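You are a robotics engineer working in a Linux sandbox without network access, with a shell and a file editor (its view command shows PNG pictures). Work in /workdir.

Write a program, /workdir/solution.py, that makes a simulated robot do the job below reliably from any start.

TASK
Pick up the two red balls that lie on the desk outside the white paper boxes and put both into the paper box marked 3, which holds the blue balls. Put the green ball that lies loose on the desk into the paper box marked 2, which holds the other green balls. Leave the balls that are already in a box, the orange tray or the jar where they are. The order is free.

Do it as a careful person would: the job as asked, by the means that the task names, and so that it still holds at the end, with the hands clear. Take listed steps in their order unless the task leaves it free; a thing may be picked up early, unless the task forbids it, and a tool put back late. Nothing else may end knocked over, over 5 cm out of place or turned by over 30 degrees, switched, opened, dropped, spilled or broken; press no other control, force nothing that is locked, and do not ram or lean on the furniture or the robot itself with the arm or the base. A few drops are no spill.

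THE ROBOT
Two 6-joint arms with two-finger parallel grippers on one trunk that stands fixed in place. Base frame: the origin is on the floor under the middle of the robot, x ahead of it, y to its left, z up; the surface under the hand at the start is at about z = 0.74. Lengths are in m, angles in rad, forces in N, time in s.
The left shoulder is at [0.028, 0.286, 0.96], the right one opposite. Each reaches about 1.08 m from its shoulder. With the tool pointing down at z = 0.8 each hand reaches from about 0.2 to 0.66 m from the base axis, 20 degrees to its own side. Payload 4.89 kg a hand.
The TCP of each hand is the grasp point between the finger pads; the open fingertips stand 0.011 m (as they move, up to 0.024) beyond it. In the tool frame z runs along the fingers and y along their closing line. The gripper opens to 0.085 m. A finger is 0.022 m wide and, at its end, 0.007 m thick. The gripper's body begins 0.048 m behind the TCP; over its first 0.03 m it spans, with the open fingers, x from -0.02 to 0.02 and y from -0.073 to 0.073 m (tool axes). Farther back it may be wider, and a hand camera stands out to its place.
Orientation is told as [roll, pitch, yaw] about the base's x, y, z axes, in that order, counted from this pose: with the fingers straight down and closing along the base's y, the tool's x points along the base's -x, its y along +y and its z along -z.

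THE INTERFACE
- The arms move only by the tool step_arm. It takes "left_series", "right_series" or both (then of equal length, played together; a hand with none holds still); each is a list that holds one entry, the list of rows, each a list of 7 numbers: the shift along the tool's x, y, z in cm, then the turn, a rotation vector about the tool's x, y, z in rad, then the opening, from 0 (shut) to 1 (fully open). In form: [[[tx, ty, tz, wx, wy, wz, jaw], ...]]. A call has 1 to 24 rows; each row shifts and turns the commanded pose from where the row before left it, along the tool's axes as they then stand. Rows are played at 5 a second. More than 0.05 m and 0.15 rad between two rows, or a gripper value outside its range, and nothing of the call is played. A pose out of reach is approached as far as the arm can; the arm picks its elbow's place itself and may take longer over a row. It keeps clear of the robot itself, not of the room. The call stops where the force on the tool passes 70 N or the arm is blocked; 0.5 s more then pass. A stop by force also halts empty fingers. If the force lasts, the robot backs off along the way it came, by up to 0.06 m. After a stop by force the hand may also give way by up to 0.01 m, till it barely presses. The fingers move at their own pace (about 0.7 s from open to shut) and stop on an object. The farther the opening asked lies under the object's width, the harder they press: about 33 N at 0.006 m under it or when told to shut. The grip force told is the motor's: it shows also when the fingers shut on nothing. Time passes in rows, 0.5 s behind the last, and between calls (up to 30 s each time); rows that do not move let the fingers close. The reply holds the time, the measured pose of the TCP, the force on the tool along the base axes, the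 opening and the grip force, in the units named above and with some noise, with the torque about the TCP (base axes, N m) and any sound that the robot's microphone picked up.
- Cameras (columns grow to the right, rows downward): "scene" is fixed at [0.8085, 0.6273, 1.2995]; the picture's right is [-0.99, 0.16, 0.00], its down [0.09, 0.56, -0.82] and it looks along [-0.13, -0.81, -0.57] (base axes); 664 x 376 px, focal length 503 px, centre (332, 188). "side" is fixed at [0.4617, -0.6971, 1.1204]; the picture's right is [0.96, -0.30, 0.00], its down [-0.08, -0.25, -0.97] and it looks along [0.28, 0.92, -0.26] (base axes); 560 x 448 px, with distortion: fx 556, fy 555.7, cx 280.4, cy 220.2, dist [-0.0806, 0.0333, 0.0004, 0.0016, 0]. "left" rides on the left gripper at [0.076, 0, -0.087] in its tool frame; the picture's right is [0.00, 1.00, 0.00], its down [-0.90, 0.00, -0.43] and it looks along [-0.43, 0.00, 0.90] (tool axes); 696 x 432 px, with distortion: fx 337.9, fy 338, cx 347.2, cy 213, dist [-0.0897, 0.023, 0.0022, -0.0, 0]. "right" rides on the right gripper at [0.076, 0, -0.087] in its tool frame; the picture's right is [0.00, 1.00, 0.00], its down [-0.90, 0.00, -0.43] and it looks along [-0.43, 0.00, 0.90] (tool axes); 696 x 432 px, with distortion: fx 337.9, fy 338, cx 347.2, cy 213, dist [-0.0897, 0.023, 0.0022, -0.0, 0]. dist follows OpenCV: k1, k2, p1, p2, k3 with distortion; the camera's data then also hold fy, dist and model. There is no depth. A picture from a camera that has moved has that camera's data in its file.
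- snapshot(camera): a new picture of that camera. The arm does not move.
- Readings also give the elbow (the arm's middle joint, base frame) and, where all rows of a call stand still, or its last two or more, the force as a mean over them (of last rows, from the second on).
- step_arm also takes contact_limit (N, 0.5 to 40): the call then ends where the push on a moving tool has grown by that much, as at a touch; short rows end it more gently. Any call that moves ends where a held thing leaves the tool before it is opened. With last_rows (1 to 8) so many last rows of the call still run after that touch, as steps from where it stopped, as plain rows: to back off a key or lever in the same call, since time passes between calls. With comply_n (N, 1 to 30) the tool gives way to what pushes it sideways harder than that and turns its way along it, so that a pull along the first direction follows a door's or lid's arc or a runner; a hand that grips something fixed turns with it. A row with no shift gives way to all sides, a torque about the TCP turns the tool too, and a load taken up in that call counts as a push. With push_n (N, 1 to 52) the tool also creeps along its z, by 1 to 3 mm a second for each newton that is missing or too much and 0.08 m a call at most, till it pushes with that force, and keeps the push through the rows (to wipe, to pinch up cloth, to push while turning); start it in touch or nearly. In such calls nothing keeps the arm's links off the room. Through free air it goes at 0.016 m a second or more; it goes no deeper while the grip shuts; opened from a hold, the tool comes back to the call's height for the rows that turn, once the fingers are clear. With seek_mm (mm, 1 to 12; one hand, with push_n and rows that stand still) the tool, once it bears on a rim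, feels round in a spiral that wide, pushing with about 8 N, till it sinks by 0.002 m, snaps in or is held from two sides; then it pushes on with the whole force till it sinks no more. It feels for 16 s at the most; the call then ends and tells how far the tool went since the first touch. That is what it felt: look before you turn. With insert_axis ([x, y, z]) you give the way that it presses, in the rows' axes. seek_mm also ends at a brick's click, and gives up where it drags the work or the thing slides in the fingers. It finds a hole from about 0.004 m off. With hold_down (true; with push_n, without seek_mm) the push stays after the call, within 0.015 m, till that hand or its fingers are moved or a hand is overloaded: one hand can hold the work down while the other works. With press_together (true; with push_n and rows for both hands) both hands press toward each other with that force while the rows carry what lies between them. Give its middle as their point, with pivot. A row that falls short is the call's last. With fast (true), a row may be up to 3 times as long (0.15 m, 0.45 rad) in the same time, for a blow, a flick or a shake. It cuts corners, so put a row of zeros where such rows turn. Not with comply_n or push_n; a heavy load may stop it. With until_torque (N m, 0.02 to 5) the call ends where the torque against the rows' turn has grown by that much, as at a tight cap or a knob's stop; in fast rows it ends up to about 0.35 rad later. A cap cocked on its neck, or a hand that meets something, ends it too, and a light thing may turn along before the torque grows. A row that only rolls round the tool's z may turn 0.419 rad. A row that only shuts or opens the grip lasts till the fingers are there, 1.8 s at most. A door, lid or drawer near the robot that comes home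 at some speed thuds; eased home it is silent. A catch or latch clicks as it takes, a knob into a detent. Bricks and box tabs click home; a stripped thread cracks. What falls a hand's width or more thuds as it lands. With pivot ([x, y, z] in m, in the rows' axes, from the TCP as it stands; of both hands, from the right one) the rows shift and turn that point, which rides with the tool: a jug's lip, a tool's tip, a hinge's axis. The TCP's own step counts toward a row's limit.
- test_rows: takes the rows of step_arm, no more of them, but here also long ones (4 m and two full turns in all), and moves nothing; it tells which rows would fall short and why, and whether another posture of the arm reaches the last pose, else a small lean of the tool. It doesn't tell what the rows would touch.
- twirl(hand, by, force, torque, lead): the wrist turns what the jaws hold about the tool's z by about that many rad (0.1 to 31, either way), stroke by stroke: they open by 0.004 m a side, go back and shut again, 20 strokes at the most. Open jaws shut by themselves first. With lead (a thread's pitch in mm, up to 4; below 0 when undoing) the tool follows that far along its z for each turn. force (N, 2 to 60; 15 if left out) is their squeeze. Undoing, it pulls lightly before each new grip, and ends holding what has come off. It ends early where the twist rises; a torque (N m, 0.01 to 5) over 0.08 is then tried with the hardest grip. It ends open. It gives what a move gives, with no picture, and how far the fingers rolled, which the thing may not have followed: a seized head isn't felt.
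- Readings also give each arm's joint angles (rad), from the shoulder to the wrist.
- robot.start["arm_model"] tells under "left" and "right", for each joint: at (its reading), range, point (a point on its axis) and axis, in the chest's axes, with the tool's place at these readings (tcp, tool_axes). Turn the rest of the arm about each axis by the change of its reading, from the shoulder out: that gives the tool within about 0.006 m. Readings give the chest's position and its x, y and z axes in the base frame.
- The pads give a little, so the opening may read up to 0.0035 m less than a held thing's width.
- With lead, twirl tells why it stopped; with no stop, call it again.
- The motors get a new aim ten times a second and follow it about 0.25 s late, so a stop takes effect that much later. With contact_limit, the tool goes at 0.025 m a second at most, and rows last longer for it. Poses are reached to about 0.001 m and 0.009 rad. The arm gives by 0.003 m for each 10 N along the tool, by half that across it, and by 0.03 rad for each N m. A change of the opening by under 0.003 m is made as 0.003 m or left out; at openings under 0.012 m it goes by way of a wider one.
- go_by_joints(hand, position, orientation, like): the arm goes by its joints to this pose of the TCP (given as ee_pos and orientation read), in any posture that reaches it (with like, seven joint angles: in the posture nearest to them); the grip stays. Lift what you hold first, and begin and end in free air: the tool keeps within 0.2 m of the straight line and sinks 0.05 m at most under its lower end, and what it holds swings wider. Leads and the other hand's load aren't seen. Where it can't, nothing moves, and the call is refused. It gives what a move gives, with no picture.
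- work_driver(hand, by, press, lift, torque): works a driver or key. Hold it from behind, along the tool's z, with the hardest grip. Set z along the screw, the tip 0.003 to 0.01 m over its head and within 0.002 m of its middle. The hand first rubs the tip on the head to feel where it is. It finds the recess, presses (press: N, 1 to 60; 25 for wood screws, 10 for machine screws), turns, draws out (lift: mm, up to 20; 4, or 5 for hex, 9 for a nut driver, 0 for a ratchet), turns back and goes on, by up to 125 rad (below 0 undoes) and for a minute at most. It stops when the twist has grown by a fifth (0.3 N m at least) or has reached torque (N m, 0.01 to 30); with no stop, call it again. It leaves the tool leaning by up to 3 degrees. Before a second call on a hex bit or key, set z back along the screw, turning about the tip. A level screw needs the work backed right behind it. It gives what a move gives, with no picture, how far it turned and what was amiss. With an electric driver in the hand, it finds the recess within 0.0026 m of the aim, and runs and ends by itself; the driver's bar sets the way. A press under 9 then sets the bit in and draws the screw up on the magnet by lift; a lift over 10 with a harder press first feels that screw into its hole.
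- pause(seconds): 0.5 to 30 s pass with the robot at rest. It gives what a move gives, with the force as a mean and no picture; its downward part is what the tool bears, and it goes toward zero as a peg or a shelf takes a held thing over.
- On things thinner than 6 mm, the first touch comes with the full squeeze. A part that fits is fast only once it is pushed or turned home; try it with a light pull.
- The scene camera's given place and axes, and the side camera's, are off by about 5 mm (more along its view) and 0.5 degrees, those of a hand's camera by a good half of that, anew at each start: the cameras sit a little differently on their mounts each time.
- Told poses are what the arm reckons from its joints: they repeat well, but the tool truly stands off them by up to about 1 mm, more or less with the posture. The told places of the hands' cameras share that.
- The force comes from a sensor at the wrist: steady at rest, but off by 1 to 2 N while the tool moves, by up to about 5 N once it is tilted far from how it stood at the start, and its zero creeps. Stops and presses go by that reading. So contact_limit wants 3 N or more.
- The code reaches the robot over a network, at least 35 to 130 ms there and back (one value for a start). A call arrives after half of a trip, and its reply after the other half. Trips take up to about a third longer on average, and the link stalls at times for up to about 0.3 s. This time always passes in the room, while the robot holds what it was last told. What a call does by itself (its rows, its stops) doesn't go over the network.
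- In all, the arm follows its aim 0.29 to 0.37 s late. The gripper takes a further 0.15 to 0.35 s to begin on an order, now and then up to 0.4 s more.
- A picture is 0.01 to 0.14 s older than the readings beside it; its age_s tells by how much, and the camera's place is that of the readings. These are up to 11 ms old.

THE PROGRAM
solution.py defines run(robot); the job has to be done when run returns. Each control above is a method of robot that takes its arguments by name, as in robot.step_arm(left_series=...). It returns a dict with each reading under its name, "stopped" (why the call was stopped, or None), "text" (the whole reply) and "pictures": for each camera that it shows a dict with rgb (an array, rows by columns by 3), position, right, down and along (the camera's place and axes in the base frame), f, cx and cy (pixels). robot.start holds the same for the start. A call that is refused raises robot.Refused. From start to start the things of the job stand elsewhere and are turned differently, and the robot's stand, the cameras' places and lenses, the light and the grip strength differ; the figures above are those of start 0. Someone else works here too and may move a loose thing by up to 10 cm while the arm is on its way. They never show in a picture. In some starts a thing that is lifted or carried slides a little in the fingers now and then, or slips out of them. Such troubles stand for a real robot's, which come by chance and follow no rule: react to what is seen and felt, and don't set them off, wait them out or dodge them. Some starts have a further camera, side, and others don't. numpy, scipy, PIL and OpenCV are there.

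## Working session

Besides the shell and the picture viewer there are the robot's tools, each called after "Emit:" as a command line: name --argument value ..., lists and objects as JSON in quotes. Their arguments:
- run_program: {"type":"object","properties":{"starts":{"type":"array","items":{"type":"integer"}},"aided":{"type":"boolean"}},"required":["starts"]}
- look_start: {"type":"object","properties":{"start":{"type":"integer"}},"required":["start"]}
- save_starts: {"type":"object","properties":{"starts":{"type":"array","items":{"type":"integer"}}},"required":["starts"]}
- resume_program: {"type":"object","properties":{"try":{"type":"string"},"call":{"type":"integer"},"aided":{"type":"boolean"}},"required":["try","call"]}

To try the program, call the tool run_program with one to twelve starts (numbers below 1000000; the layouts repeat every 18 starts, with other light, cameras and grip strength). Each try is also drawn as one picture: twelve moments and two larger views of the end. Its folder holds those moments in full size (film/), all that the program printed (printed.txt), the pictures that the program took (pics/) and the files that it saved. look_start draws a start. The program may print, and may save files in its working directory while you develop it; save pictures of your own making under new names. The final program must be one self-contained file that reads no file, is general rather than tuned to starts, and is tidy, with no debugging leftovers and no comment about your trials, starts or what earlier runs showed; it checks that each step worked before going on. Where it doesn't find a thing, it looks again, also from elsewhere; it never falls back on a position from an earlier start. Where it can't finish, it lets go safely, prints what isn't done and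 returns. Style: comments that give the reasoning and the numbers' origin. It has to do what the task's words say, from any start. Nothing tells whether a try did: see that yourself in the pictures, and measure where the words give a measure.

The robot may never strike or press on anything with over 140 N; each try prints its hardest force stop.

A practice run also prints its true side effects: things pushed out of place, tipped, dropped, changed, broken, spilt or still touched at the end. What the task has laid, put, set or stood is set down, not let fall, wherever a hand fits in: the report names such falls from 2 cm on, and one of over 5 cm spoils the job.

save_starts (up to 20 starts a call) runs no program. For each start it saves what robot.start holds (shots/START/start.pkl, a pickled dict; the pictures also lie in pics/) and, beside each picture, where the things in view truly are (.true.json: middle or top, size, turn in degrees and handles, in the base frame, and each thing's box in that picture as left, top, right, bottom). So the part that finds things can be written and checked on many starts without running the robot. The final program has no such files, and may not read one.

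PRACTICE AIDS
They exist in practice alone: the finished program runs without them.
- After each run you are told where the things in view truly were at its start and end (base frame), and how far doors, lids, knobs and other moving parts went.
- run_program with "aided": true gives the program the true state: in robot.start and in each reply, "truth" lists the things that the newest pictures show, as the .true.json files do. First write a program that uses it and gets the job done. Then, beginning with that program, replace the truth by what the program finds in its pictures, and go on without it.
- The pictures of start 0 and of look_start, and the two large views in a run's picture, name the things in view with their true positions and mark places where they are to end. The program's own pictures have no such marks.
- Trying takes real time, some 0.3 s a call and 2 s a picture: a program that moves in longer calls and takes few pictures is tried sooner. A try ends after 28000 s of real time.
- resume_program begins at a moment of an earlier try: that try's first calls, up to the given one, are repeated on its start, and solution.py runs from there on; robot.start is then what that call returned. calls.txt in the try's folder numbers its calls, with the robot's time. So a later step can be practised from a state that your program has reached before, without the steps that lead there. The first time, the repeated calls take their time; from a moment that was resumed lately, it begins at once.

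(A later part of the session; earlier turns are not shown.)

Emit:
run_program --starts '[2012,2013,2014,2015,2016,2017,900007,900009,900010,900011,900014,900015]'

```text
start 2012: the program ran to its end; ended at 282 s after 128 calls; force stops 0; side effects: none; picture: runs/017_start2012/film.png
truly, at the start (base frame, m): ball middle [0.869, -0.064, 0.748], turned 174.0 degrees; paper box middle [0.886, 0.078, 0.764], turned -135.0 degrees; ball middle [0.946, -0.121, 0.748], turned 169.0 degrees; ball middle [0.834, -0.056, 0.748], turned 3.0 degrees; paper box middle [0.723, 0.013, 0.764], turned -155.0 degrees; plastic bag middle [0.634, -0.474, 0.886]; large gear wheel middle [0.622, -0.435, 0.825], turned -90.0 degrees; joining pin middle [0.725, -0.422, 0.824], turned 24.0 degrees; small model wheel middle [0.725, -0.453, 0.831], turned -90.0 degrees; insulating tape roll middle [0.663, -0.302, 0.749], turned -90.0 degrees; small gear wheel middle [0.687, -0.468, 0.825], turned -90.0 degrees; paper box middle [0.674, -0.144, 0.763], turned -145.0 degrees; three-hole strut middle [0.788, -0.429, 0.826], turned -8.0 degrees; three-hole strut middle [0.752, -0.456, 0.826], turned -86.0 degrees; ball middle [0.642, -0.14, 0.749], turned -90.0 degrees; joining pin middle [0.806, -0.434, 0.832], turned -35.0 degrees
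truly, at the end (base frame, m): ball middle [0.901, 0.062, 0.749], turned 177.0 degrees; paper box middle [0.886, 0.078, 0.764], turned -135.0 degrees; ball middle [0.866, 0.096, 0.749], turned -117.0 degrees; ball middle [0.724, 0.009, 0.749], turned 58.0 degrees; paper box middle [0.723, 0.013, 0.764], turned -155.0 degrees; plastic bag middle [0.634, -0.474, 0.886]; large gear wheel middle [0.622, -0.435, 0.825], turned -90.0 degrees; small gear wheel middle [0.687, -0.468, 0.825], turned -90.0 degrees; small model wheel middle [0.725, -0.453, 0.831], turned -90.0 degrees; joining pin middle [0.743, -0.412, 0.824], turned 70.0 degrees; three-hole strut middle [0.752, -0.456, 0.826], turned -86.0 degrees; three-hole strut middle [0.788, -0.429, 0.826], turned -8.0 degrees; square axle middle [0.792, -0.45, 0.834], turned -154.0 degrees; sorting tray middle [0.727, -0.578, 0.84], turned -86.0 degrees; five-hole strut middle [0.645, -0.609, 0.826], turned 7.0 degrees; whiteboard marker middle [0.692, -0.371, 0.749], turned -76.0 degrees
truly, parts that move: pen button slides from 0 (shut) to 6 (open) mm: -0 at the start, -0 to -0 on the way, -0 at the end; monitor input button slides from 0 (shut) to 1 (open) mm: -0 at the start, -0 to -0 on the way, -0 at the end; control key slides from 0 (shut) to 3 (open) mm: -0 at the start, -0 to -0 on the way, -0 at the end; escape key slides from 0 (shut) to 3 (open) mm: -0 at the start, -0 to -0 on the way, -0 at the end; grave key slides from 0 (shut) to 3 (open) mm: -0 at the start, -0 to -0 on the way, -0 at the end; tab key slides from 0 (shut) to 3 (open) mm: -0 at the start, -0 to -0 on the way, -0 at the end; one key slides from 0 (shut) to 3 (open) mm: -0 at the start, -0 to -0 on the way, -0 at the end; function one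 key slides from 0 (shut) to 3 (open) mm: -0 at the start, -0 to -0 on the way, -0 at the end
The three balls are in their boxes.

start 2013: the program ran to its end; ended at 283 s after 128 calls; force stops 0; side effects: none; picture: runs/017_start2013/film.png
truly, at the start (base frame, m): ball middle [0.968, -0.075, 0.748], turned -67.0 degrees; paper box middle [0.936, 0.078, 0.764], turned -135.0 degrees; ball middle [0.89, -0.134, 0.748], turned 4.0 degrees; ball middle [0.951, -0.129, 0.748], turned -135.0 degrees; paper box middle [0.773, 0.013, 0.764], turned -155.0 degrees; plastic bag middle [0.684, -0.474, 0.886]; large gear wheel middle [0.672, -0.435, 0.825], turned -90.0 degrees; pen button middle [0.654, 0.047, 0.745], slid to -0.0 (shut 0.0, open 0.006); ballpoint pen middle [0.709, 0.063, 0.745], turned 108.0 degrees; joining pin middle [0.775, -0.422, 0.824], turned 24.0 degrees; small gear wheel middle [0.737, -0.468, 0.825], turned -90.0 degrees; ball middle [0.782, 0.031, 0.749], turned -90.0 degrees; insulating tape roll middle [0.713, -0.303, 0.749], turned -90.0 degrees; small model wheel middle [0.775, -0.453, 0.831], turned -90.0 degrees; ball middle [0.765, -0.016, 0.749], turned -90.0 degrees; ball middle [0.692, -0.14, 0.749], turned -90.0 degrees
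truly, at the end (base frame, m): ball middle [0.913, 0.096, 0.749], turned -101.0 degrees; paper box middle [0.936, 0.078, 0.764], turned -135.0 degrees; ball middle [0.949, 0.061, 0.749], turned 3.0 degrees; ball middle [0.773, 0.007, 0.749], turned -136.0 degrees; paper box middle [0.773, 0.013, 0.764], turned -155.0 degrees; plastic bag middle [0.684, -0.474, 0.886]; large gear wheel middle [0.672, -0.435, 0.825], turned -90.0 degrees; small gear wheel middle [0.737, -0.468, 0.825], turned -90.0 degrees; small model wheel middle [0.775, -0.453, 0.831], turned -90.0 degrees; joining pin middle [0.793, -0.412, 0.824], turned 70.0 degrees; three-hole strut middle [0.802, -0.456, 0.826], turned -86.0 degrees; five-hole strut middle [0.695, -0.609, 0.826], turned 7.0 degrees; insulating tape roll middle [0.713, -0.303, 0.749], turned -90.0 degrees; whiteboard marker middle [0.742, -0.371, 0.749], turned -76.0 degrees; sorting tray middle [0.777, -0.578, 0.84], turned -86.0 degrees; five-hole strut middle [0.696, -0.625, 0.826], turned 10.0 degrees
truly, parts that move: pen button slides from 0 (shut) to 6 (open) mm: -0 at the start, -0 to -0 on the way, -0 at the end; monitor input button slides from 0 (shut) to 1 (open) mm: -0 at the start, -0 to -0 on the way, -0 at the end; escape key slides from 0 (shut) to 3 (open) mm: -0 at the start, -0 to -0 on the way, -0 at the end; grave key slides from 0 (shut) to 3 (open) mm: -0 at the start, -0 to -0 on the way, -0 at the end; tab key slides from 0 (shut) to 3 (open) mm: -0 at the start, -0 to -0 on the way, -0 at the end; monitor dimmer button slides from 0 (shut) to 1 (open) mm: -0 at the start, -0 to -0 on the way, -0 at the end; one key slides from 0 (shut) to 3 (open) mm: -0 at the start, -0 to -0 on the way, -0 at the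 end
The three balls are in their boxes.

start 2014: the program ran to its end; ended at 235 s after 102 calls; force stops 0; side effects: none; picture: runs/017_start2014/film.png
truly, at the start (base frame, m): ball middle [0.81, -0.147, 0.748], turned 7.0 degrees; paper box middle [0.836, 0.029, 0.764], turned -135.0 degrees; ball middle [0.808, -0.107, 0.748], turned 9.0 degrees; ball middle [0.736, -0.157, 0.748], turned 63.0 degrees; paper box middle [0.673, -0.037, 0.764], turned -155.0 degrees; plastic bag middle [0.584, -0.524, 0.886]; joining pin middle [0.693, -0.462, 0.824], turned 70.0 degrees; joining pin middle [0.675, -0.472, 0.824], turned 24.0 degrees; small model wheel middle [0.675, -0.503, 0.831], turned -90.0 degrees; three-hole strut middle [0.738, -0.479, 0.826], turned -8.0 degrees; square axle middle [0.742, -0.5, 0.834], turned -154.0 degrees; three-hole strut middle [0.702, -0.506, 0.826], turned -86.0 degrees; joining pin middle [0.756, -0.484, 0.832], turned -35.0 degrees; joining pin middle [0.727, -0.493, 0.824], turned -161.0 degrees; small gear wheel middle [0.637, -0.518, 0.825], turned -90.0 degrees; axle collar middle [0.752, -0.491, 0.827], turned -90.0 degrees
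truly, at the end (base frame, m): ball middle [0.827, 0.056, 0.749], turned 4.0 degrees; paper box middle [0.836, 0.029, 0.764], turned -135.0 degrees; ball middle [0.851, 0.007, 0.749], turned 16.0 degrees; ball middle [0.673, -0.04, 0.749], turned 62.0 degrees; paper box middle [0.673, -0.037, 0.764], turned -155.0 degrees; plastic bag middle [0.584, -0.524, 0.886]; large gear wheel middle [0.572, -0.485, 0.825], turned -90.0 degrees; small gear wheel middle [0.637, -0.518, 0.825], turned -90.0 degrees; joining pin middle [0.693, -0.462, 0.824], turned 70.0 degrees; small model wheel middle [0.675, -0.503, 0.831], turned -90.0 degrees; square axle middle [0.742, -0.5, 0.834], turned -154.0 degrees; insulating tape roll middle [0.613, -0.352, 0.749], turned -90.0 degrees; joining pin middle [0.756, -0.484, 0.832], turned -35.0 degrees; whiteboard marker middle [0.642, -0.421, 0.749], turned -76.0 degrees; axle collar middle [0.752, -0.491, 0.827], turned -90.0 degrees; joining pin middle [0.757, -0.504, 0.832], turned -169.0 degrees
truly, parts that move: pen button slides from 0 (shut) to 6 (open) mm: -0 at the start, -0 to -0 on the way, -0 at the end; escape key slides from 0 (shut) to 3 (open) mm: -0 at the start, -0 to -0 on the way, -0 at the end; grave key slides from 0 (shut) to 3 (open) mm: -0 at the start, -0 to -0 on the way, -0 at the end
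The three balls are in their boxes.

start 2015: the program ran to its end; ended at 236 s after 101 calls; force stops 0; side effects: none; picture: runs/017_start2015/film.png
truly, at the start (base frame, m): ball middle [0.836, -0.133, 0.748], turned 94.0 degrees; paper box middle [0.886, 0.078, 0.764], turned -135.0 degrees; ball middle [0.781, -0.136, 0.748], turned -24.0 degrees; ball middle [0.872, -0.079, 0.748], turned 56.0 degrees; paper box middle [0.723, 0.013, 0.764], turned -155.0 degrees; plastic bag middle [0.634, -0.474, 0.886]; small model wheel middle [0.725, -0.453, 0.831], turned -90.0 degrees; joining pin middle [0.725, -0.422, 0.824], turned 24.0 degrees; joining pin middle [0.743, -0.412, 0.824], turned 70.0 degrees; small gear wheel middle [0.687, -0.468, 0.825], turned -90.0 degrees; large gear wheel middle [0.622, -0.435, 0.825], turned -90.0 degrees; three-hole strut middle [0.752, -0.456, 0.826], turned -86.0 degrees; square axle middle [0.792, -0.45, 0.834], turned -154.0 degrees; three-hole strut middle [0.788, -0.429, 0.826], turned -8.0 degrees; joining pin middle [0.788, -0.461, 0.829], turned 6.0 degrees; joining pin middle [0.806, -0.434, 0.832], turned -35.0 degrees
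truly, at the end (base frame, m): ball middle [0.866, 0.102, 0.749], turned 94.0 degrees; paper box middle [0.886, 0.078, 0.764], turned -135.0 degrees; ball middle [0.908, 0.063, 0.749], turned -92.0 degrees; ball middle [0.722, 0.008, 0.749], turned 59.0 degrees; paper box middle [0.723, 0.013, 0.764], turned -155.0 degrees; plastic bag middle [0.634, -0.474, 0.886]; large gear wheel middle [0.622, -0.435, 0.825], turned -90.0 degrees; small gear wheel middle [0.687, -0.468, 0.825], turned -90.0 degrees; small model wheel middle [0.725, -0.453, 0.831], turned -90.0 degrees; square axle middle [0.792, -0.45, 0.834], turned -154.0 degrees; sorting tray middle [0.727, -0.578, 0.84], turned -86.0 degrees; whiteboard marker middle [0.692, -0.371, 0.749], turned -76.0 degrees; insulating tape roll middle [0.663, -0.302, 0.749], turned -90.0 degrees; four-hole strut middle [0.811, -0.465, 0.834], turned 7.0 degrees; parts tub middle [0.727, -0.578, 0.805], turned -86.0 degrees; bent strut middle [0.742, -0.611, 0.836], turned 91.0 degrees
truly, parts that move: pen button slides from 0 (shut) to 6 (open) mm: -0 at the start, -0 to -0 on the way, -0 at the end; escape key slides from 0 (shut) to 3 (open) mm: -0 at the start, -0 to -0 on the way, -0 at the end; grave key slides from 0 (shut) to 3 (open) mm: -0 at the start, -0 to -0 on the way, -0 at the end
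The three balls are in their boxes.

start 2016: the program ran to its end; ended at 235 s after 102 calls; force stops 0; side effects: none; picture: runs/017_start2016/film.png
truly, at the start (base frame, m): ball middle [0.81, -0.124, 0.748], turned -84.0 degrees; paper box middle [0.886, 0.128, 0.764], turned -135.0 degrees; ball middle [0.83, 0.013, 0.748], turned 112.0 degrees; ball middle [0.857, -0.075, 0.748], turned -92.0 degrees; paper box middle [0.723, 0.063, 0.764], turned -155.0 degrees; pen button middle [0.604, 0.097, 0.745], slid to -0.0 (shut 0.0, open 0.006); plastic bag middle [0.634, -0.424, 0.886]; ballpoint pen middle [0.659, 0.113, 0.745], turned 108.0 degrees; large gear wheel middle [0.622, -0.385, 0.825], turned -90.0 degrees; ball middle [0.642, -0.09, 0.749], turned -90.0 degrees; paper box middle [0.674, -0.094, 0.763], turned -145.0 degrees; insulating tape roll middle [0.663, -0.252, 0.749], turned -90.0 degrees; small gear wheel middle [0.687, -0.418, 0.825], turned -90.0 degrees; ball middle [0.732, 0.081, 0.749], turned -90.0 degrees; small model wheel middle [0.725, -0.403, 0.831], turned -90.0 degrees; ball middle [0.715, 0.034, 0.749], turned -90.0 degrees
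truly, at the end (base frame, m): ball middle [0.872, 0.157, 0.749], turned -88.0 degrees; paper box middle [0.886, 0.128, 0.764], turned -135.0 degrees; ball middle [0.898, 0.108, 0.749], turned 113.0 degrees; ball middle [0.722, 0.059, 0.749], turned -128.0 degrees; paper box middle [0.723, 0.063, 0.764], turned -155.0 degrees; plastic bag middle [0.634, -0.424, 0.886]; large gear wheel middle [0.622, -0.385, 0.825], turned -90.0 degrees; sorting tray middle [0.727, -0.528, 0.84], turned -86.0 degrees; whiteboard marker middle [0.692, -0.321, 0.749], turned -76.0 degrees; parts tub middle [0.727, -0.528, 0.805], turned -86.0 degrees; insulating tape roll middle [0.663, -0.252, 0.749], turned -90.0 degrees; ballpoint pen middle [0.659, 0.113, 0.745], turned 108.0 degrees; pen button middle [0.604, 0.097, 0.745], slid to -0.0 (shut 0.0, open 0.006); control key middle [0.858, -0.325, 0.759], slid to -0.0 (shut 0.0, open 0.003); ball middle [0.642, -0.09, 0.749], turned -90.0 degrees; paper box middle [0.674, -0.094, 0.763], turned -145.0 degrees
truly, parts that move: pen button slides from 0 (shut) to 6 (open) mm: -0 at the start, -0 to -0 on the way, -0 at the end; escape key slides from 0 (shut) to 3 (open) mm: -0 at the start, -0 to -0 on the way, -0 at the end; grave key slides from 0 (shut) to 3 (open) mm: -0 at the start, -0 to -0 on the way, -0 at the end; control key slides from 0 (shut) to 3 (open) mm: -0 at the start, -0 to -0 on the way, -0 at the end; tab key slides from 0 (shut) to 3 (open) mm: -0 at the start, -0 to -0 on the way, -0 at the end; caps lock key slides from 0 (shut) to 3 (open) mm: -0 at the start, -0 to -0 on the way, -0 at the end
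The three balls are in their boxes.

start 2017: the program ran to its end; ended at 239 s after 102 calls; force stops 0; side effects: none; picture: runs/017_start2017/film.png
truly, at the start (base frame, m): ball middle [0.761, 0.172, 0.748], turned -23.0 degrees; paper box middle [0.886, 0.128, 0.764], turned -135.0 degrees; ball middle [0.82, -0.089, 0.748], turned 45.0 degrees; ball middle [0.842, -0.013, 0.748], turned 65.0 degrees; paper box middle [0.723, 0.063, 0.764], turned -155.0 degrees; plastic bag middle [0.634, -0.424, 0.886]; joining pin middle [0.725, -0.372, 0.824], turned 24.0 degrees; large gear wheel middle [0.622, -0.385, 0.825], turned -90.0 degrees; joining pin middle [0.743, -0.362, 0.824], turned 70.0 degrees; small model wheel middle [0.725, -0.403, 0.831], turned -90.0 degrees; small gear wheel middle [0.687, -0.418, 0.825], turned -90.0 degrees; three-hole strut middle [0.752, -0.406, 0.826], turned -86.0 degrees; three-hole strut middle [0.788, -0.379, 0.826], turned -8.0 degrees; square axle middle [0.792, -0.4, 0.834], turned -154.0 degrees; joining pin middle [0.806, -0.384, 0.832], turned -35.0 degrees; axle collar middle [0.802, -0.391, 0.827], turned -90.0 degrees
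truly, at the end (base frame, m): ball middle [0.875, 0.158, 0.749], turned 10.0 degrees; paper box middle [0.886, 0.128, 0.764], turned -135.0 degrees; ball middle [0.906, 0.114, 0.749], turned 46.0 degrees; ball middle [0.725, 0.056, 0.749], turned 66.0 degrees; paper box middle [0.723, 0.063, 0.764], turned -155.0 degrees; plastic bag middle [0.634, -0.424, 0.886]; large gear wheel middle [0.622, -0.385, 0.825], turned -90.0 degrees; small gear wheel middle [0.687, -0.418, 0.825], turned -90.0 degrees; small model wheel middle [0.725, -0.403, 0.831], turned -90.0 degrees; sorting tray middle [0.727, -0.528, 0.84], turned -86.0 degrees; five-hole strut middle [0.646, -0.575, 0.826], turned 10.0 degrees; square axle middle [0.792, -0.4, 0.834], turned -154.0 degrees; three-hole strut middle [0.788, -0.379, 0.826], turned -8.0 degrees; three-hole strut middle [0.72, -0.564, 0.826], turned 103.0 degrees; bent strut middle [0.742, -0.561, 0.836], turned 91.0 degrees; whiteboard marker middle [0.692, -0.321, 0.749], turned -76.0 degrees
truly, parts that move: pen button slides from 0 (shut) to 6 (open) mm: -0 at the start, -0 to -0 on the way, -0 at the end; grave key slides from 0 (shut) to 3 (open) mm: -0 at the start, -0 to -0 on the way, -0 at the end; escape key slides from 0 (shut) to 3 (open) mm: -0 at the start, -0 to -0 on the way, -0 at the end
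The three balls are in their boxes.

start 900007: the program ran to its end; ended at 235 s after 100 calls; force stops 0; side effects: none; picture: runs/017_start900007/film.png
truly, at the start (base frame, m): ball middle [0.91, -0.074, 0.748], turned 54.0 degrees; paper box middle [0.886, 0.128, 0.764], turned -135.0 degrees; ball middle [0.874, -0.07, 0.748], turned -77.0 degrees; ball middle [0.911, -0.013, 0.748], turned -89.0 degrees; paper box middle [0.723, 0.063, 0.764], turned -155.0 degrees; plastic bag middle [0.634, -0.424, 0.886]; large gear wheel middle [0.622, -0.385, 0.825], turned -90.0 degrees; joining pin middle [0.725, -0.372, 0.824], turned 24.0 degrees; joining pin middle [0.743, -0.362, 0.824], turned 70.0 degrees; small model wheel middle [0.725, -0.403, 0.831], turned -90.0 degrees; small gear wheel middle [0.687, -0.418, 0.825], turned -90.0 degrees; three-hole strut middle [0.752, -0.406, 0.826], turned -86.0 degrees; three-hole strut middle [0.788, -0.379, 0.826], turned -8.0 degrees; square axle middle [0.792, -0.4, 0.834], turned -154.0 degrees; joining pin middle [0.806, -0.384, 0.832], turned -35.0 degrees; axle collar middle [0.802, -0.391, 0.827], turned -90.0 degrees
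truly, at the end (base frame, m): ball middle [0.866, 0.151, 0.749], turned 77.0 degrees; paper box middle [0.886, 0.128, 0.764], turned -135.0 degrees; ball middle [0.907, 0.11, 0.749], turned -79.0 degrees; ball middle [0.723, 0.054, 0.749], turned -79.0 degrees; paper box middle [0.723, 0.063, 0.764], turned -155.0 degrees; plastic bag middle [0.634, -0.424, 0.886]; large gear wheel middle [0.622, -0.385, 0.825], turned -90.0 degrees; small gear wheel middle [0.687, -0.418, 0.825], turned -90.0 degrees; small model wheel middle [0.725, -0.403, 0.831], turned -90.0 degrees; five-hole strut middle [0.644, -0.543, 0.826], turned 4.0 degrees; three-hole strut middle [0.752, -0.406, 0.826], turned -86.0 degrees; sorting tray middle [0.727, -0.528, 0.84], turned -86.0 degrees; square axle middle [0.792, -0.4, 0.834], turned -154.0 degrees; whiteboard marker middle [0.692, -0.321, 0.749], turned -76.0 degrees; parts tub middle [0.727, -0.528, 0.805], turned -86.0 degrees; four-hole strut middle [0.811, -0.415, 0.834], turned 7.0 degrees
truly, parts that move: monitor input button slides from 0 (shut) to 1 (open) mm: -0 at the start, -0 to -0 on the way, -0 at the end; escape key slides from 0 (shut) to 3 (open) mm: -0 at the start, -0 to -0 on the way, -0 at the end; monitor dimmer button slides from 0 (shut) to 1 (open) mm: -0 at the start, -0 to -0 on the way, -0 at the end; grave key slides from 0 (shut) to 3 (open) mm: -0 at the start, -0 to -0 on the way, -0 at the end; pen button slides from 0 (shut) to 6 (open) mm: -0 at the start, -0 to -0 on the way, -0 at the end
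The three balls are in their boxes.

start 900009: the program ran to its end; ended at 230 s after 100 calls; force stops 0; side effects: none; picture: runs/017_start900009/film.png
truly, at the start (base frame, m): ball middle [0.97, -0.065, 0.748], turned 91.0 degrees; paper box middle [0.886, 0.128, 0.764], turned -135.0 degrees; ball middle [0.854, -0.057, 0.748], turned 138.0 degrees; ball middle [0.886, -0.053, 0.748], turned 6.0 degrees; paper box middle [0.723, 0.063, 0.764], turned -155.0 degrees; plastic bag middle [0.634, -0.424, 0.886]; large gear wheel middle [0.622, -0.385, 0.825], turned -90.0 degrees; pen button middle [0.604, 0.097, 0.745], slid to -0.0 (shut 0.0, open 0.006); ballpoint pen middle [0.659, 0.113, 0.745], turned 108.0 degrees; joining pin middle [0.725, -0.372, 0.824], turned 24.0 degrees; insulating tape roll middle [0.663, -0.252, 0.749], turned -90.0 degrees; joining pin middle [0.743, -0.362, 0.824], turned 70.0 degrees; small model wheel middle [0.725, -0.403, 0.831], turned -90.0 degrees; ball middle [0.642, -0.09, 0.749], turned -90.0 degrees; whiteboard marker middle [0.692, -0.321, 0.749], turned -76.0 degrees; paper box middle [0.674, -0.094, 0.763], turned -145.0 degrees
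truly, at the end (base frame, m): ball middle [0.867, 0.158, 0.749], turned 66.0 degrees; paper box middle [0.886, 0.128, 0.764], turned -135.0 degrees; ball middle [0.903, 0.11, 0.749], turned 136.0 degrees; ball middle [0.724, 0.057, 0.749], turned 46.0 degrees; paper box middle [0.723, 0.063, 0.764], turned -155.0 degrees; plastic bag middle [0.634, -0.424, 0.886]; large gear wheel middle [0.622, -0.385, 0.825], turned -90.0 degrees; small model wheel middle [0.725, -0.403, 0.831], turned -90.0 degrees; joining pin middle [0.743, -0.362, 0.824], turned 70.0 degrees; sorting tray middle [0.727, -0.528, 0.84], turned -86.0 degrees; joining pin middle [0.806, -0.384, 0.832], turned -35.0 degrees; whiteboard marker middle [0.692, -0.321, 0.749], turned -76.0 degrees; parts tub middle [0.727, -0.528, 0.805], turned -86.0 degrees; four-hole strut middle [0.811, -0.415, 0.834], turned 7.0 degrees; square axle middle [0.819, -0.387, 0.833], turned 90.0 degrees; insulating tape roll middle [0.663, -0.252, 0.749], turned -90.0 degrees
truly, parts that move: pen button slides from 0 (shut) to 6 (open) mm: -0 at the start, -0 to -0 on the way, -0 at the end; monitor input button slides from 0 (shut) to 1 (open) mm: -0 at the start, -0 to -0 on the way, -0 at the end; escape key slides from 0 (shut) to 3 (open) mm: -0 at the start, -0 to -0 on the way, -0 at the end; grave key slides from 0 (shut) to 3 (open) mm: -0 at the start, -0 to -0 on the way, -0 at the end; monitor dimmer button slides from 0 (shut) to 1 (open) mm: -0 at the start, -0 to -0 on the way, -0 at the end
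The three balls are in their boxes.

start 900010: the program ran to its end; ended at 236 s after 102 calls; force stops 0; side effects: none; picture: runs/017_start900010/film.png
truly, at the start (base frame, m): ball middle [0.84, -0.158, 0.748], turned 97.0 degrees; paper box middle [0.936, 0.078, 0.764], turned -135.0 degrees; ball middle [0.963, -0.051, 0.748], turned 27.0 degrees; ball middle [0.869, -0.123, 0.748], turned 24.0 degrees; paper box middle [0.773, 0.013, 0.764], turned -155.0 degrees; plastic bag middle [0.684, -0.474, 0.886]; large gear wheel middle [0.672, -0.435, 0.825], turned -90.0 degrees; small gear wheel middle [0.737, -0.468, 0.825], turned -90.0 degrees; joining pin middle [0.775, -0.422, 0.824], turned 24.0 degrees; small model wheel middle [0.775, -0.453, 0.831], turned -90.0 degrees; joining pin middle [0.793, -0.412, 0.824], turned 70.0 degrees; three-hole strut middle [0.802, -0.456, 0.826], turned -86.0 degrees; three-hole strut middle [0.838, -0.429, 0.826], turned -8.0 degrees; square axle middle [0.842, -0.451, 0.834], turned -154.0 degrees; whiteboard marker middle [0.742, -0.371, 0.749], turned -76.0 degrees; insulating tape roll middle [0.713, -0.303, 0.749], turned -90.0 degrees
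truly, at the end (base frame, m): ball middle [0.952, 0.061, 0.749], turned 57.0 degrees; paper box middle [0.936, 0.078, 0.764], turned -135.0 degrees; ball middle [0.912, 0.101, 0.749], turned 30.0 degrees; ball middle [0.771, 0.009, 0.749], turned 14.0 degrees; paper box middle [0.773, 0.013, 0.764], turned -155.0 degrees; plastic bag middle [0.684, -0.474, 0.886]; large gear wheel middle [0.672, -0.435, 0.825], turned -90.0 degrees; insulating tape roll middle [0.713, -0.303, 0.749], turned -90.0 degrees; whiteboard marker middle [0.742, -0.371, 0.749], turned -76.0 degrees; sorting tray middle [0.777, -0.578, 0.84], turned -86.0 degrees; parts tub middle [0.777, -0.578, 0.805], turned -86.0 degrees; marker cap middle [0.796, -0.359, 0.748], turned -76.0 degrees; ball middle [0.692, -0.14, 0.749], turned -90.0 degrees; paper box middle [0.724, -0.144, 0.763], turned -145.0 degrees
truly, parts that move: pen button slides from 0 (shut) to 6 (open) mm: -0 at the start, -0 to -0 on the way, -0 at the end; escape key slides from 0 (shut) to 3 (open) mm: -0 at the start, -0 to -0 on the way, -0 at the end; grave key slides from 0 (shut) to 3 (open) mm: -0 at the start, -0 to -0 on the way, -0 at the end; monitor input button slides from 0 (shut) to 1 (open) mm: -0 at the start, -0 to -0 on the way, -0 at the end; control key slides from 0 (shut) to 3 (open) mm: -0 at the start, -0 to -0 on the way, -0 at the end; tab key slides from 0 (shut) to 3 (open) mm: -0 at the start, -0 to -0 on the way, -0 at the end
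The three balls are in their boxes.

start 900011: the program ran to its end; ended at 220 s after 101 calls; force stops 0; side effects: none; picture: runs/017_start900011/film.png
truly, at the start (base frame, m): ball middle [0.9, -0.027, 0.748], turned 157.0 degrees; paper box middle [0.936, 0.078, 0.764], turned -135.0 degrees; ball middle [0.942, -0.119, 0.748], turned -151.0 degrees; ball middle [0.935, -0.054, 0.748], turned 139.0 degrees; paper box middle [0.773, 0.013, 0.764], turned -155.0 degrees; plastic bag middle [0.684, -0.474, 0.886]; large gear wheel middle [0.672, -0.435, 0.825], turned -90.0 degrees; joining pin middle [0.775, -0.422, 0.824], turned 24.0 degrees; small gear wheel middle [0.737, -0.468, 0.825], turned -90.0 degrees; small model wheel middle [0.775, -0.453, 0.831], turned -90.0 degrees; insulating tape roll middle [0.713, -0.303, 0.749], turned -90.0 degrees; whiteboard marker middle [0.742, -0.371, 0.749], turned -76.0 degrees; square axle middle [0.842, -0.451, 0.834], turned -154.0 degrees; joining pin middle [0.856, -0.434, 0.832], turned -35.0 degrees; axle collar middle [0.852, -0.441, 0.827], turned -90.0 degrees; marker cap middle [0.796, -0.359, 0.748], turned -76.0 degrees
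truly, at the end (base frame, m): ball middle [0.95, 0.062, 0.749], turned 94.0 degrees; paper box middle [0.936, 0.078, 0.764], turned -135.0 degrees; ball middle [0.91, 0.102, 0.749], turned -144.0 degrees; ball middle [0.774, 0.004, 0.749], turned -164.0 degrees; paper box middle [0.773, 0.013, 0.764], turned -155.0 degrees; plastic bag middle [0.684, -0.474, 0.886]; large gear wheel middle [0.672, -0.435, 0.825], turned -90.0 degrees; small gear wheel middle [0.737, -0.468, 0.825], turned -90.0 degrees; small model wheel middle [0.775, -0.453, 0.831], turned -90.0 degrees; insulating tape roll middle [0.713, -0.303, 0.749], turned -90.0 degrees; whiteboard marker middle [0.742, -0.371, 0.749], turned -76.0 degrees; sorting tray middle [0.777, -0.578, 0.84], turned -86.0 degrees; square axle middle [0.842, -0.451, 0.834], turned -154.0 degrees; four-hole strut middle [0.861, -0.465, 0.834], turned 7.0 degrees; parts tub middle [0.777, -0.578, 0.805], turned -86.0 degrees; bent strut middle [0.792, -0.611, 0.836], turned 91.0 degrees
truly, parts that move: pen button slides from 0 (shut) to 6 (open) mm: -0 at the start, -0 to -0 on the way, -0 at the end; escape key slides from 0 (shut) to 3 (open) mm: -0 at the start, -0 to -0 on the way, -0 at the end; grave key slides from 0 (shut) to 3 (open) mm: -0 at the start, -0 to -0 on the way, -0 at the end
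The three balls are in their boxes.

start 900014: the program ran to its end; ended at 279 s after 128 calls; force stops 0; side effects: none; picture: runs/017_start900014/film.png
truly, at the start (base frame, m): ball middle [0.869, -0.064, 0.748], turned 174.0 degrees; paper box middle [0.886, 0.078, 0.764], turned -135.0 degrees; ball middle [0.946, -0.121, 0.748], turned 169.0 degrees; ball middle [0.834, -0.056, 0.748], turned 3.0 degrees; paper box middle [0.723, 0.013, 0.764], turned -155.0 degrees; plastic bag middle [0.634, -0.474, 0.886]; large gear wheel middle [0.622, -0.435, 0.825], turned -90.0 degrees; joining pin middle [0.725, -0.422, 0.824], turned 24.0 degrees; small gear wheel middle [0.687, -0.468, 0.825], turned -90.0 degrees; pen button middle [0.604, 0.047, 0.745], slid to -0.0 (shut 0.0, open 0.006); ballpoint pen middle [0.659, 0.063, 0.745], turned 108.0 degrees; small model wheel middle [0.725, -0.453, 0.831], turned -90.0 degrees; joining pin middle [0.743, -0.412, 0.824], turned 70.0 degrees; three-hole strut middle [0.752, -0.456, 0.826], turned -86.0 degrees; insulating tape roll middle [0.663, -0.302, 0.749], turned -90.0 degrees; three-hole strut middle [0.788, -0.429, 0.826], turned -8.0 degrees
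truly, at the end (base frame, m): ball middle [0.896, 0.059, 0.749], turned 176.0 degrees; paper box middle [0.886, 0.078, 0.764], turned -135.0 degrees; ball middle [0.864, 0.095, 0.749], turned -118.0 degrees; ball middle [0.724, 0.007, 0.749], turned 65.0 degrees; paper box middle [0.723, 0.013, 0.764], turned -155.0 degrees; plastic bag middle [0.634, -0.474, 0.886]; large gear wheel middle [0.622, -0.435, 0.825], turned -90.0 degrees; small gear wheel middle [0.687, -0.468, 0.825], turned -90.0 degrees; small model wheel middle [0.725, -0.453, 0.831], turned -90.0 degrees; joining pin middle [0.743, -0.412, 0.824], turned 70.0 degrees; three-hole strut middle [0.752, -0.456, 0.826], turned -86.0 degrees; three-hole strut middle [0.788, -0.429, 0.826], turned -8.0 degrees; square axle middle [0.792, -0.45, 0.834], turned -154.0 degrees; sorting tray middle [0.727, -0.578, 0.84], turned -86.0 degrees; whiteboard marker middle [0.692, -0.371, 0.749], turned -76.0 degrees; insulating tape roll middle [0.663, -0.302, 0.749], turned -90.0 degrees
truly, parts that move: pen button slides from 0 (shut) to 6 (open) mm: -0 at the start, -0 to -0 on the way, -0 at the end; monitor input button slides from 0 (shut) to 1 (open) mm: -0 at the start, -0 to -0 on the way, -0 at the end; escape key slides from 0 (shut) to 3 (open) mm: -0 at the start, -0 to -0 on the way, -0 at the end; monitor dimmer button slides from 0 (shut) to 1 (open) mm: -0 at the start, -0 to -0 on the way, -0 at the end; grave key slides from 0 (shut) to 3 (open) mm: -0 at the start, -0 to -0 on the way, -0 at the end; monitor brighter button slides from 0 (shut) to 1 (open) mm: -0 at the start, -0 to -0 on the way, -0 at the end; tab key slides from 0 (shut) to 3 (open) mm: -0 at the start, -0 to -0 on the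 way, -0 at the end; one key slides from 0 (shut) to 3 (open) mm: -0 at the start, -0 to -0 on the way, -0 at the end
The three balls are in their boxes.

start 900015: the program ran to its end; ended at 286 s after 128 calls; force stops 0; side effects: none; picture: runs/017_start900015/film.png
truly, at the start (base frame, m): ball middle [0.968, -0.075, 0.748], turned -67.0 degrees; paper box middle [0.936, 0.078, 0.764], turned -135.0 degrees; ball middle [0.89, -0.134, 0.748], turned 4.0 degrees; ball middle [0.951, -0.129, 0.748], turned -135.0 degrees; paper box middle [0.773, 0.013, 0.764], turned -155.0 degrees; ball middle [0.692, -0.14, 0.749], turned -90.0 degrees; paper box middle [0.724, -0.144, 0.763], turned -145.0 degrees; large gear wheel middle [0.672, -0.435, 0.825], turned -90.0 degrees; insulating tape roll middle [0.713, -0.303, 0.749], turned -90.0 degrees; plastic bag middle [0.684, -0.474, 0.886]; whiteboard marker middle [0.742, -0.371, 0.749], turned -76.0 degrees; pen button middle [0.654, 0.047, 0.745], slid to -0.0 (shut 0.0, open 0.006); small model wheel middle [0.775, -0.453, 0.831], turned -90.0 degrees; ball middle [0.765, -0.016, 0.749], turned -90.0 degrees; ballpoint pen middle [0.709, 0.063, 0.745], turned 108.0 degrees; marker cap middle [0.796, -0.359, 0.748], turned -76.0 degrees
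truly, at the end (base frame, m): ball middle [0.911, 0.1, 0.749], turned -103.0 degrees; paper box middle [0.935, 0.079, 0.764], turned -135.0 degrees; ball middle [0.943, 0.06, 0.749], turned 4.0 degrees; ball middle [0.773, 0.008, 0.749], turned -137.0 degrees; paper box middle [0.773, 0.013, 0.764], turned -155.0 degrees; plastic bag middle [0.684, -0.474, 0.886]; large gear wheel middle [0.672, -0.435, 0.825], turned -90.0 degrees; small gear wheel middle [0.737, -0.468, 0.825], turned -90.0 degrees; joining pin middle [0.775, -0.422, 0.824], turned 24.0 degrees; small model wheel middle [0.775, -0.453, 0.831], turned -90.0 degrees; joining pin middle [0.793, -0.412, 0.824], turned 70.0 degrees; three-hole strut middle [0.802, -0.456, 0.826], turned -86.0 degrees; five-hole strut middle [0.695, -0.609, 0.826], turned 7.0 degrees; insulating tape roll middle [0.713, -0.303, 0.749], turned -90.0 degrees; whiteboard marker middle [0.742, -0.371, 0.749], turned -76.0 degrees; sorting tray middle [0.777, -0.578, 0.84], turned -86.0 degrees
truly, parts that move: pen button slides from 0 (shut) to 6 (open) mm: -0 at the start, -0 to -0 on the way, -0 at the end; escape key slides from 0 (shut) to 3 (open) mm: -0 at the start, -0 to -0 on the way, -0 at the end; monitor input button slides from 0 (shut) to 1 (open) mm: -0 at the start, -0 to -0 on the way, -0 at the end; grave key slides from 0 (shut) to 3 (open) mm: -0 at the start, -0 to -0 on the way, -0 at the end; tab key slides from 0 (shut) to 3 (open) mm: -0 at the start, -0 to -0 on the way, -0 at the end; monitor dimmer button slides from 0 (shut) to 1 (open) mm: -0 at the start, -0 to -0 on the way, -0 at the end; one key slides from 0 (shut) to 3 (open) mm: -0 at the start, -0 to -0 on the way, -0 at the end
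The three balls are in their boxes.
```

View /workdir/runs/017_start900015/film.png

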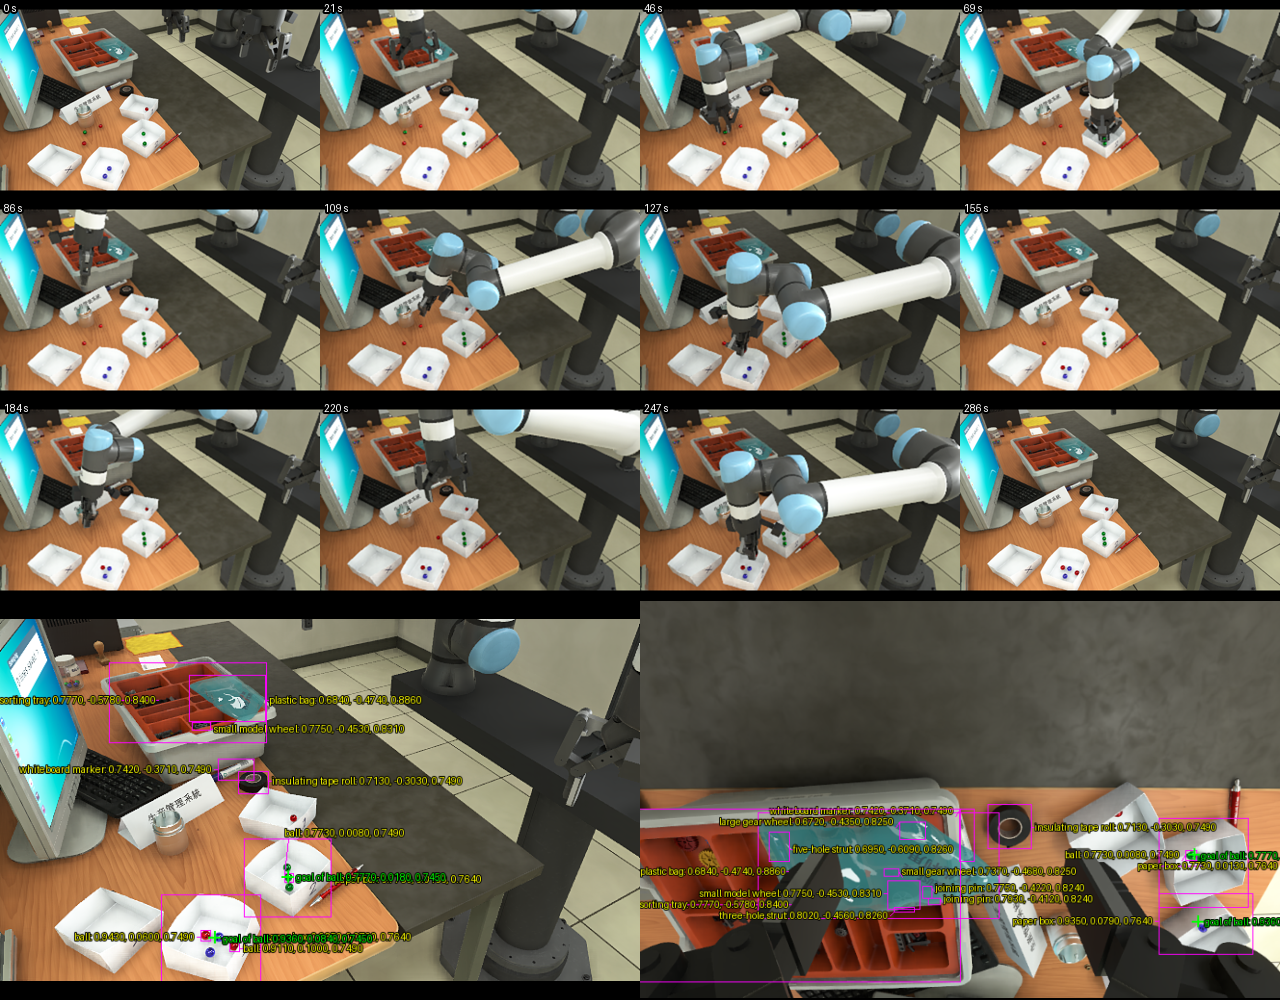

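```bash
cd /workdir; md5sum solution.py runs/017_start900015/solution.py runs/016_start2000/solution.py; cat runs/01[67]_*/printed.txt | sort | uniq -c; grep -nE "open\(|pickle|json|truth|dbg|time\.sleep" solution.py
```

```text
c53312e3849221d1f877770109329d6c  solution.py
c53312e3849221d1f877770109329d6c  runs/017_start900015/solution.py
c53312e3849221d1f877770109329d6c  runs/016_start2000/solution.py
     24 The three balls are in their boxes.
```

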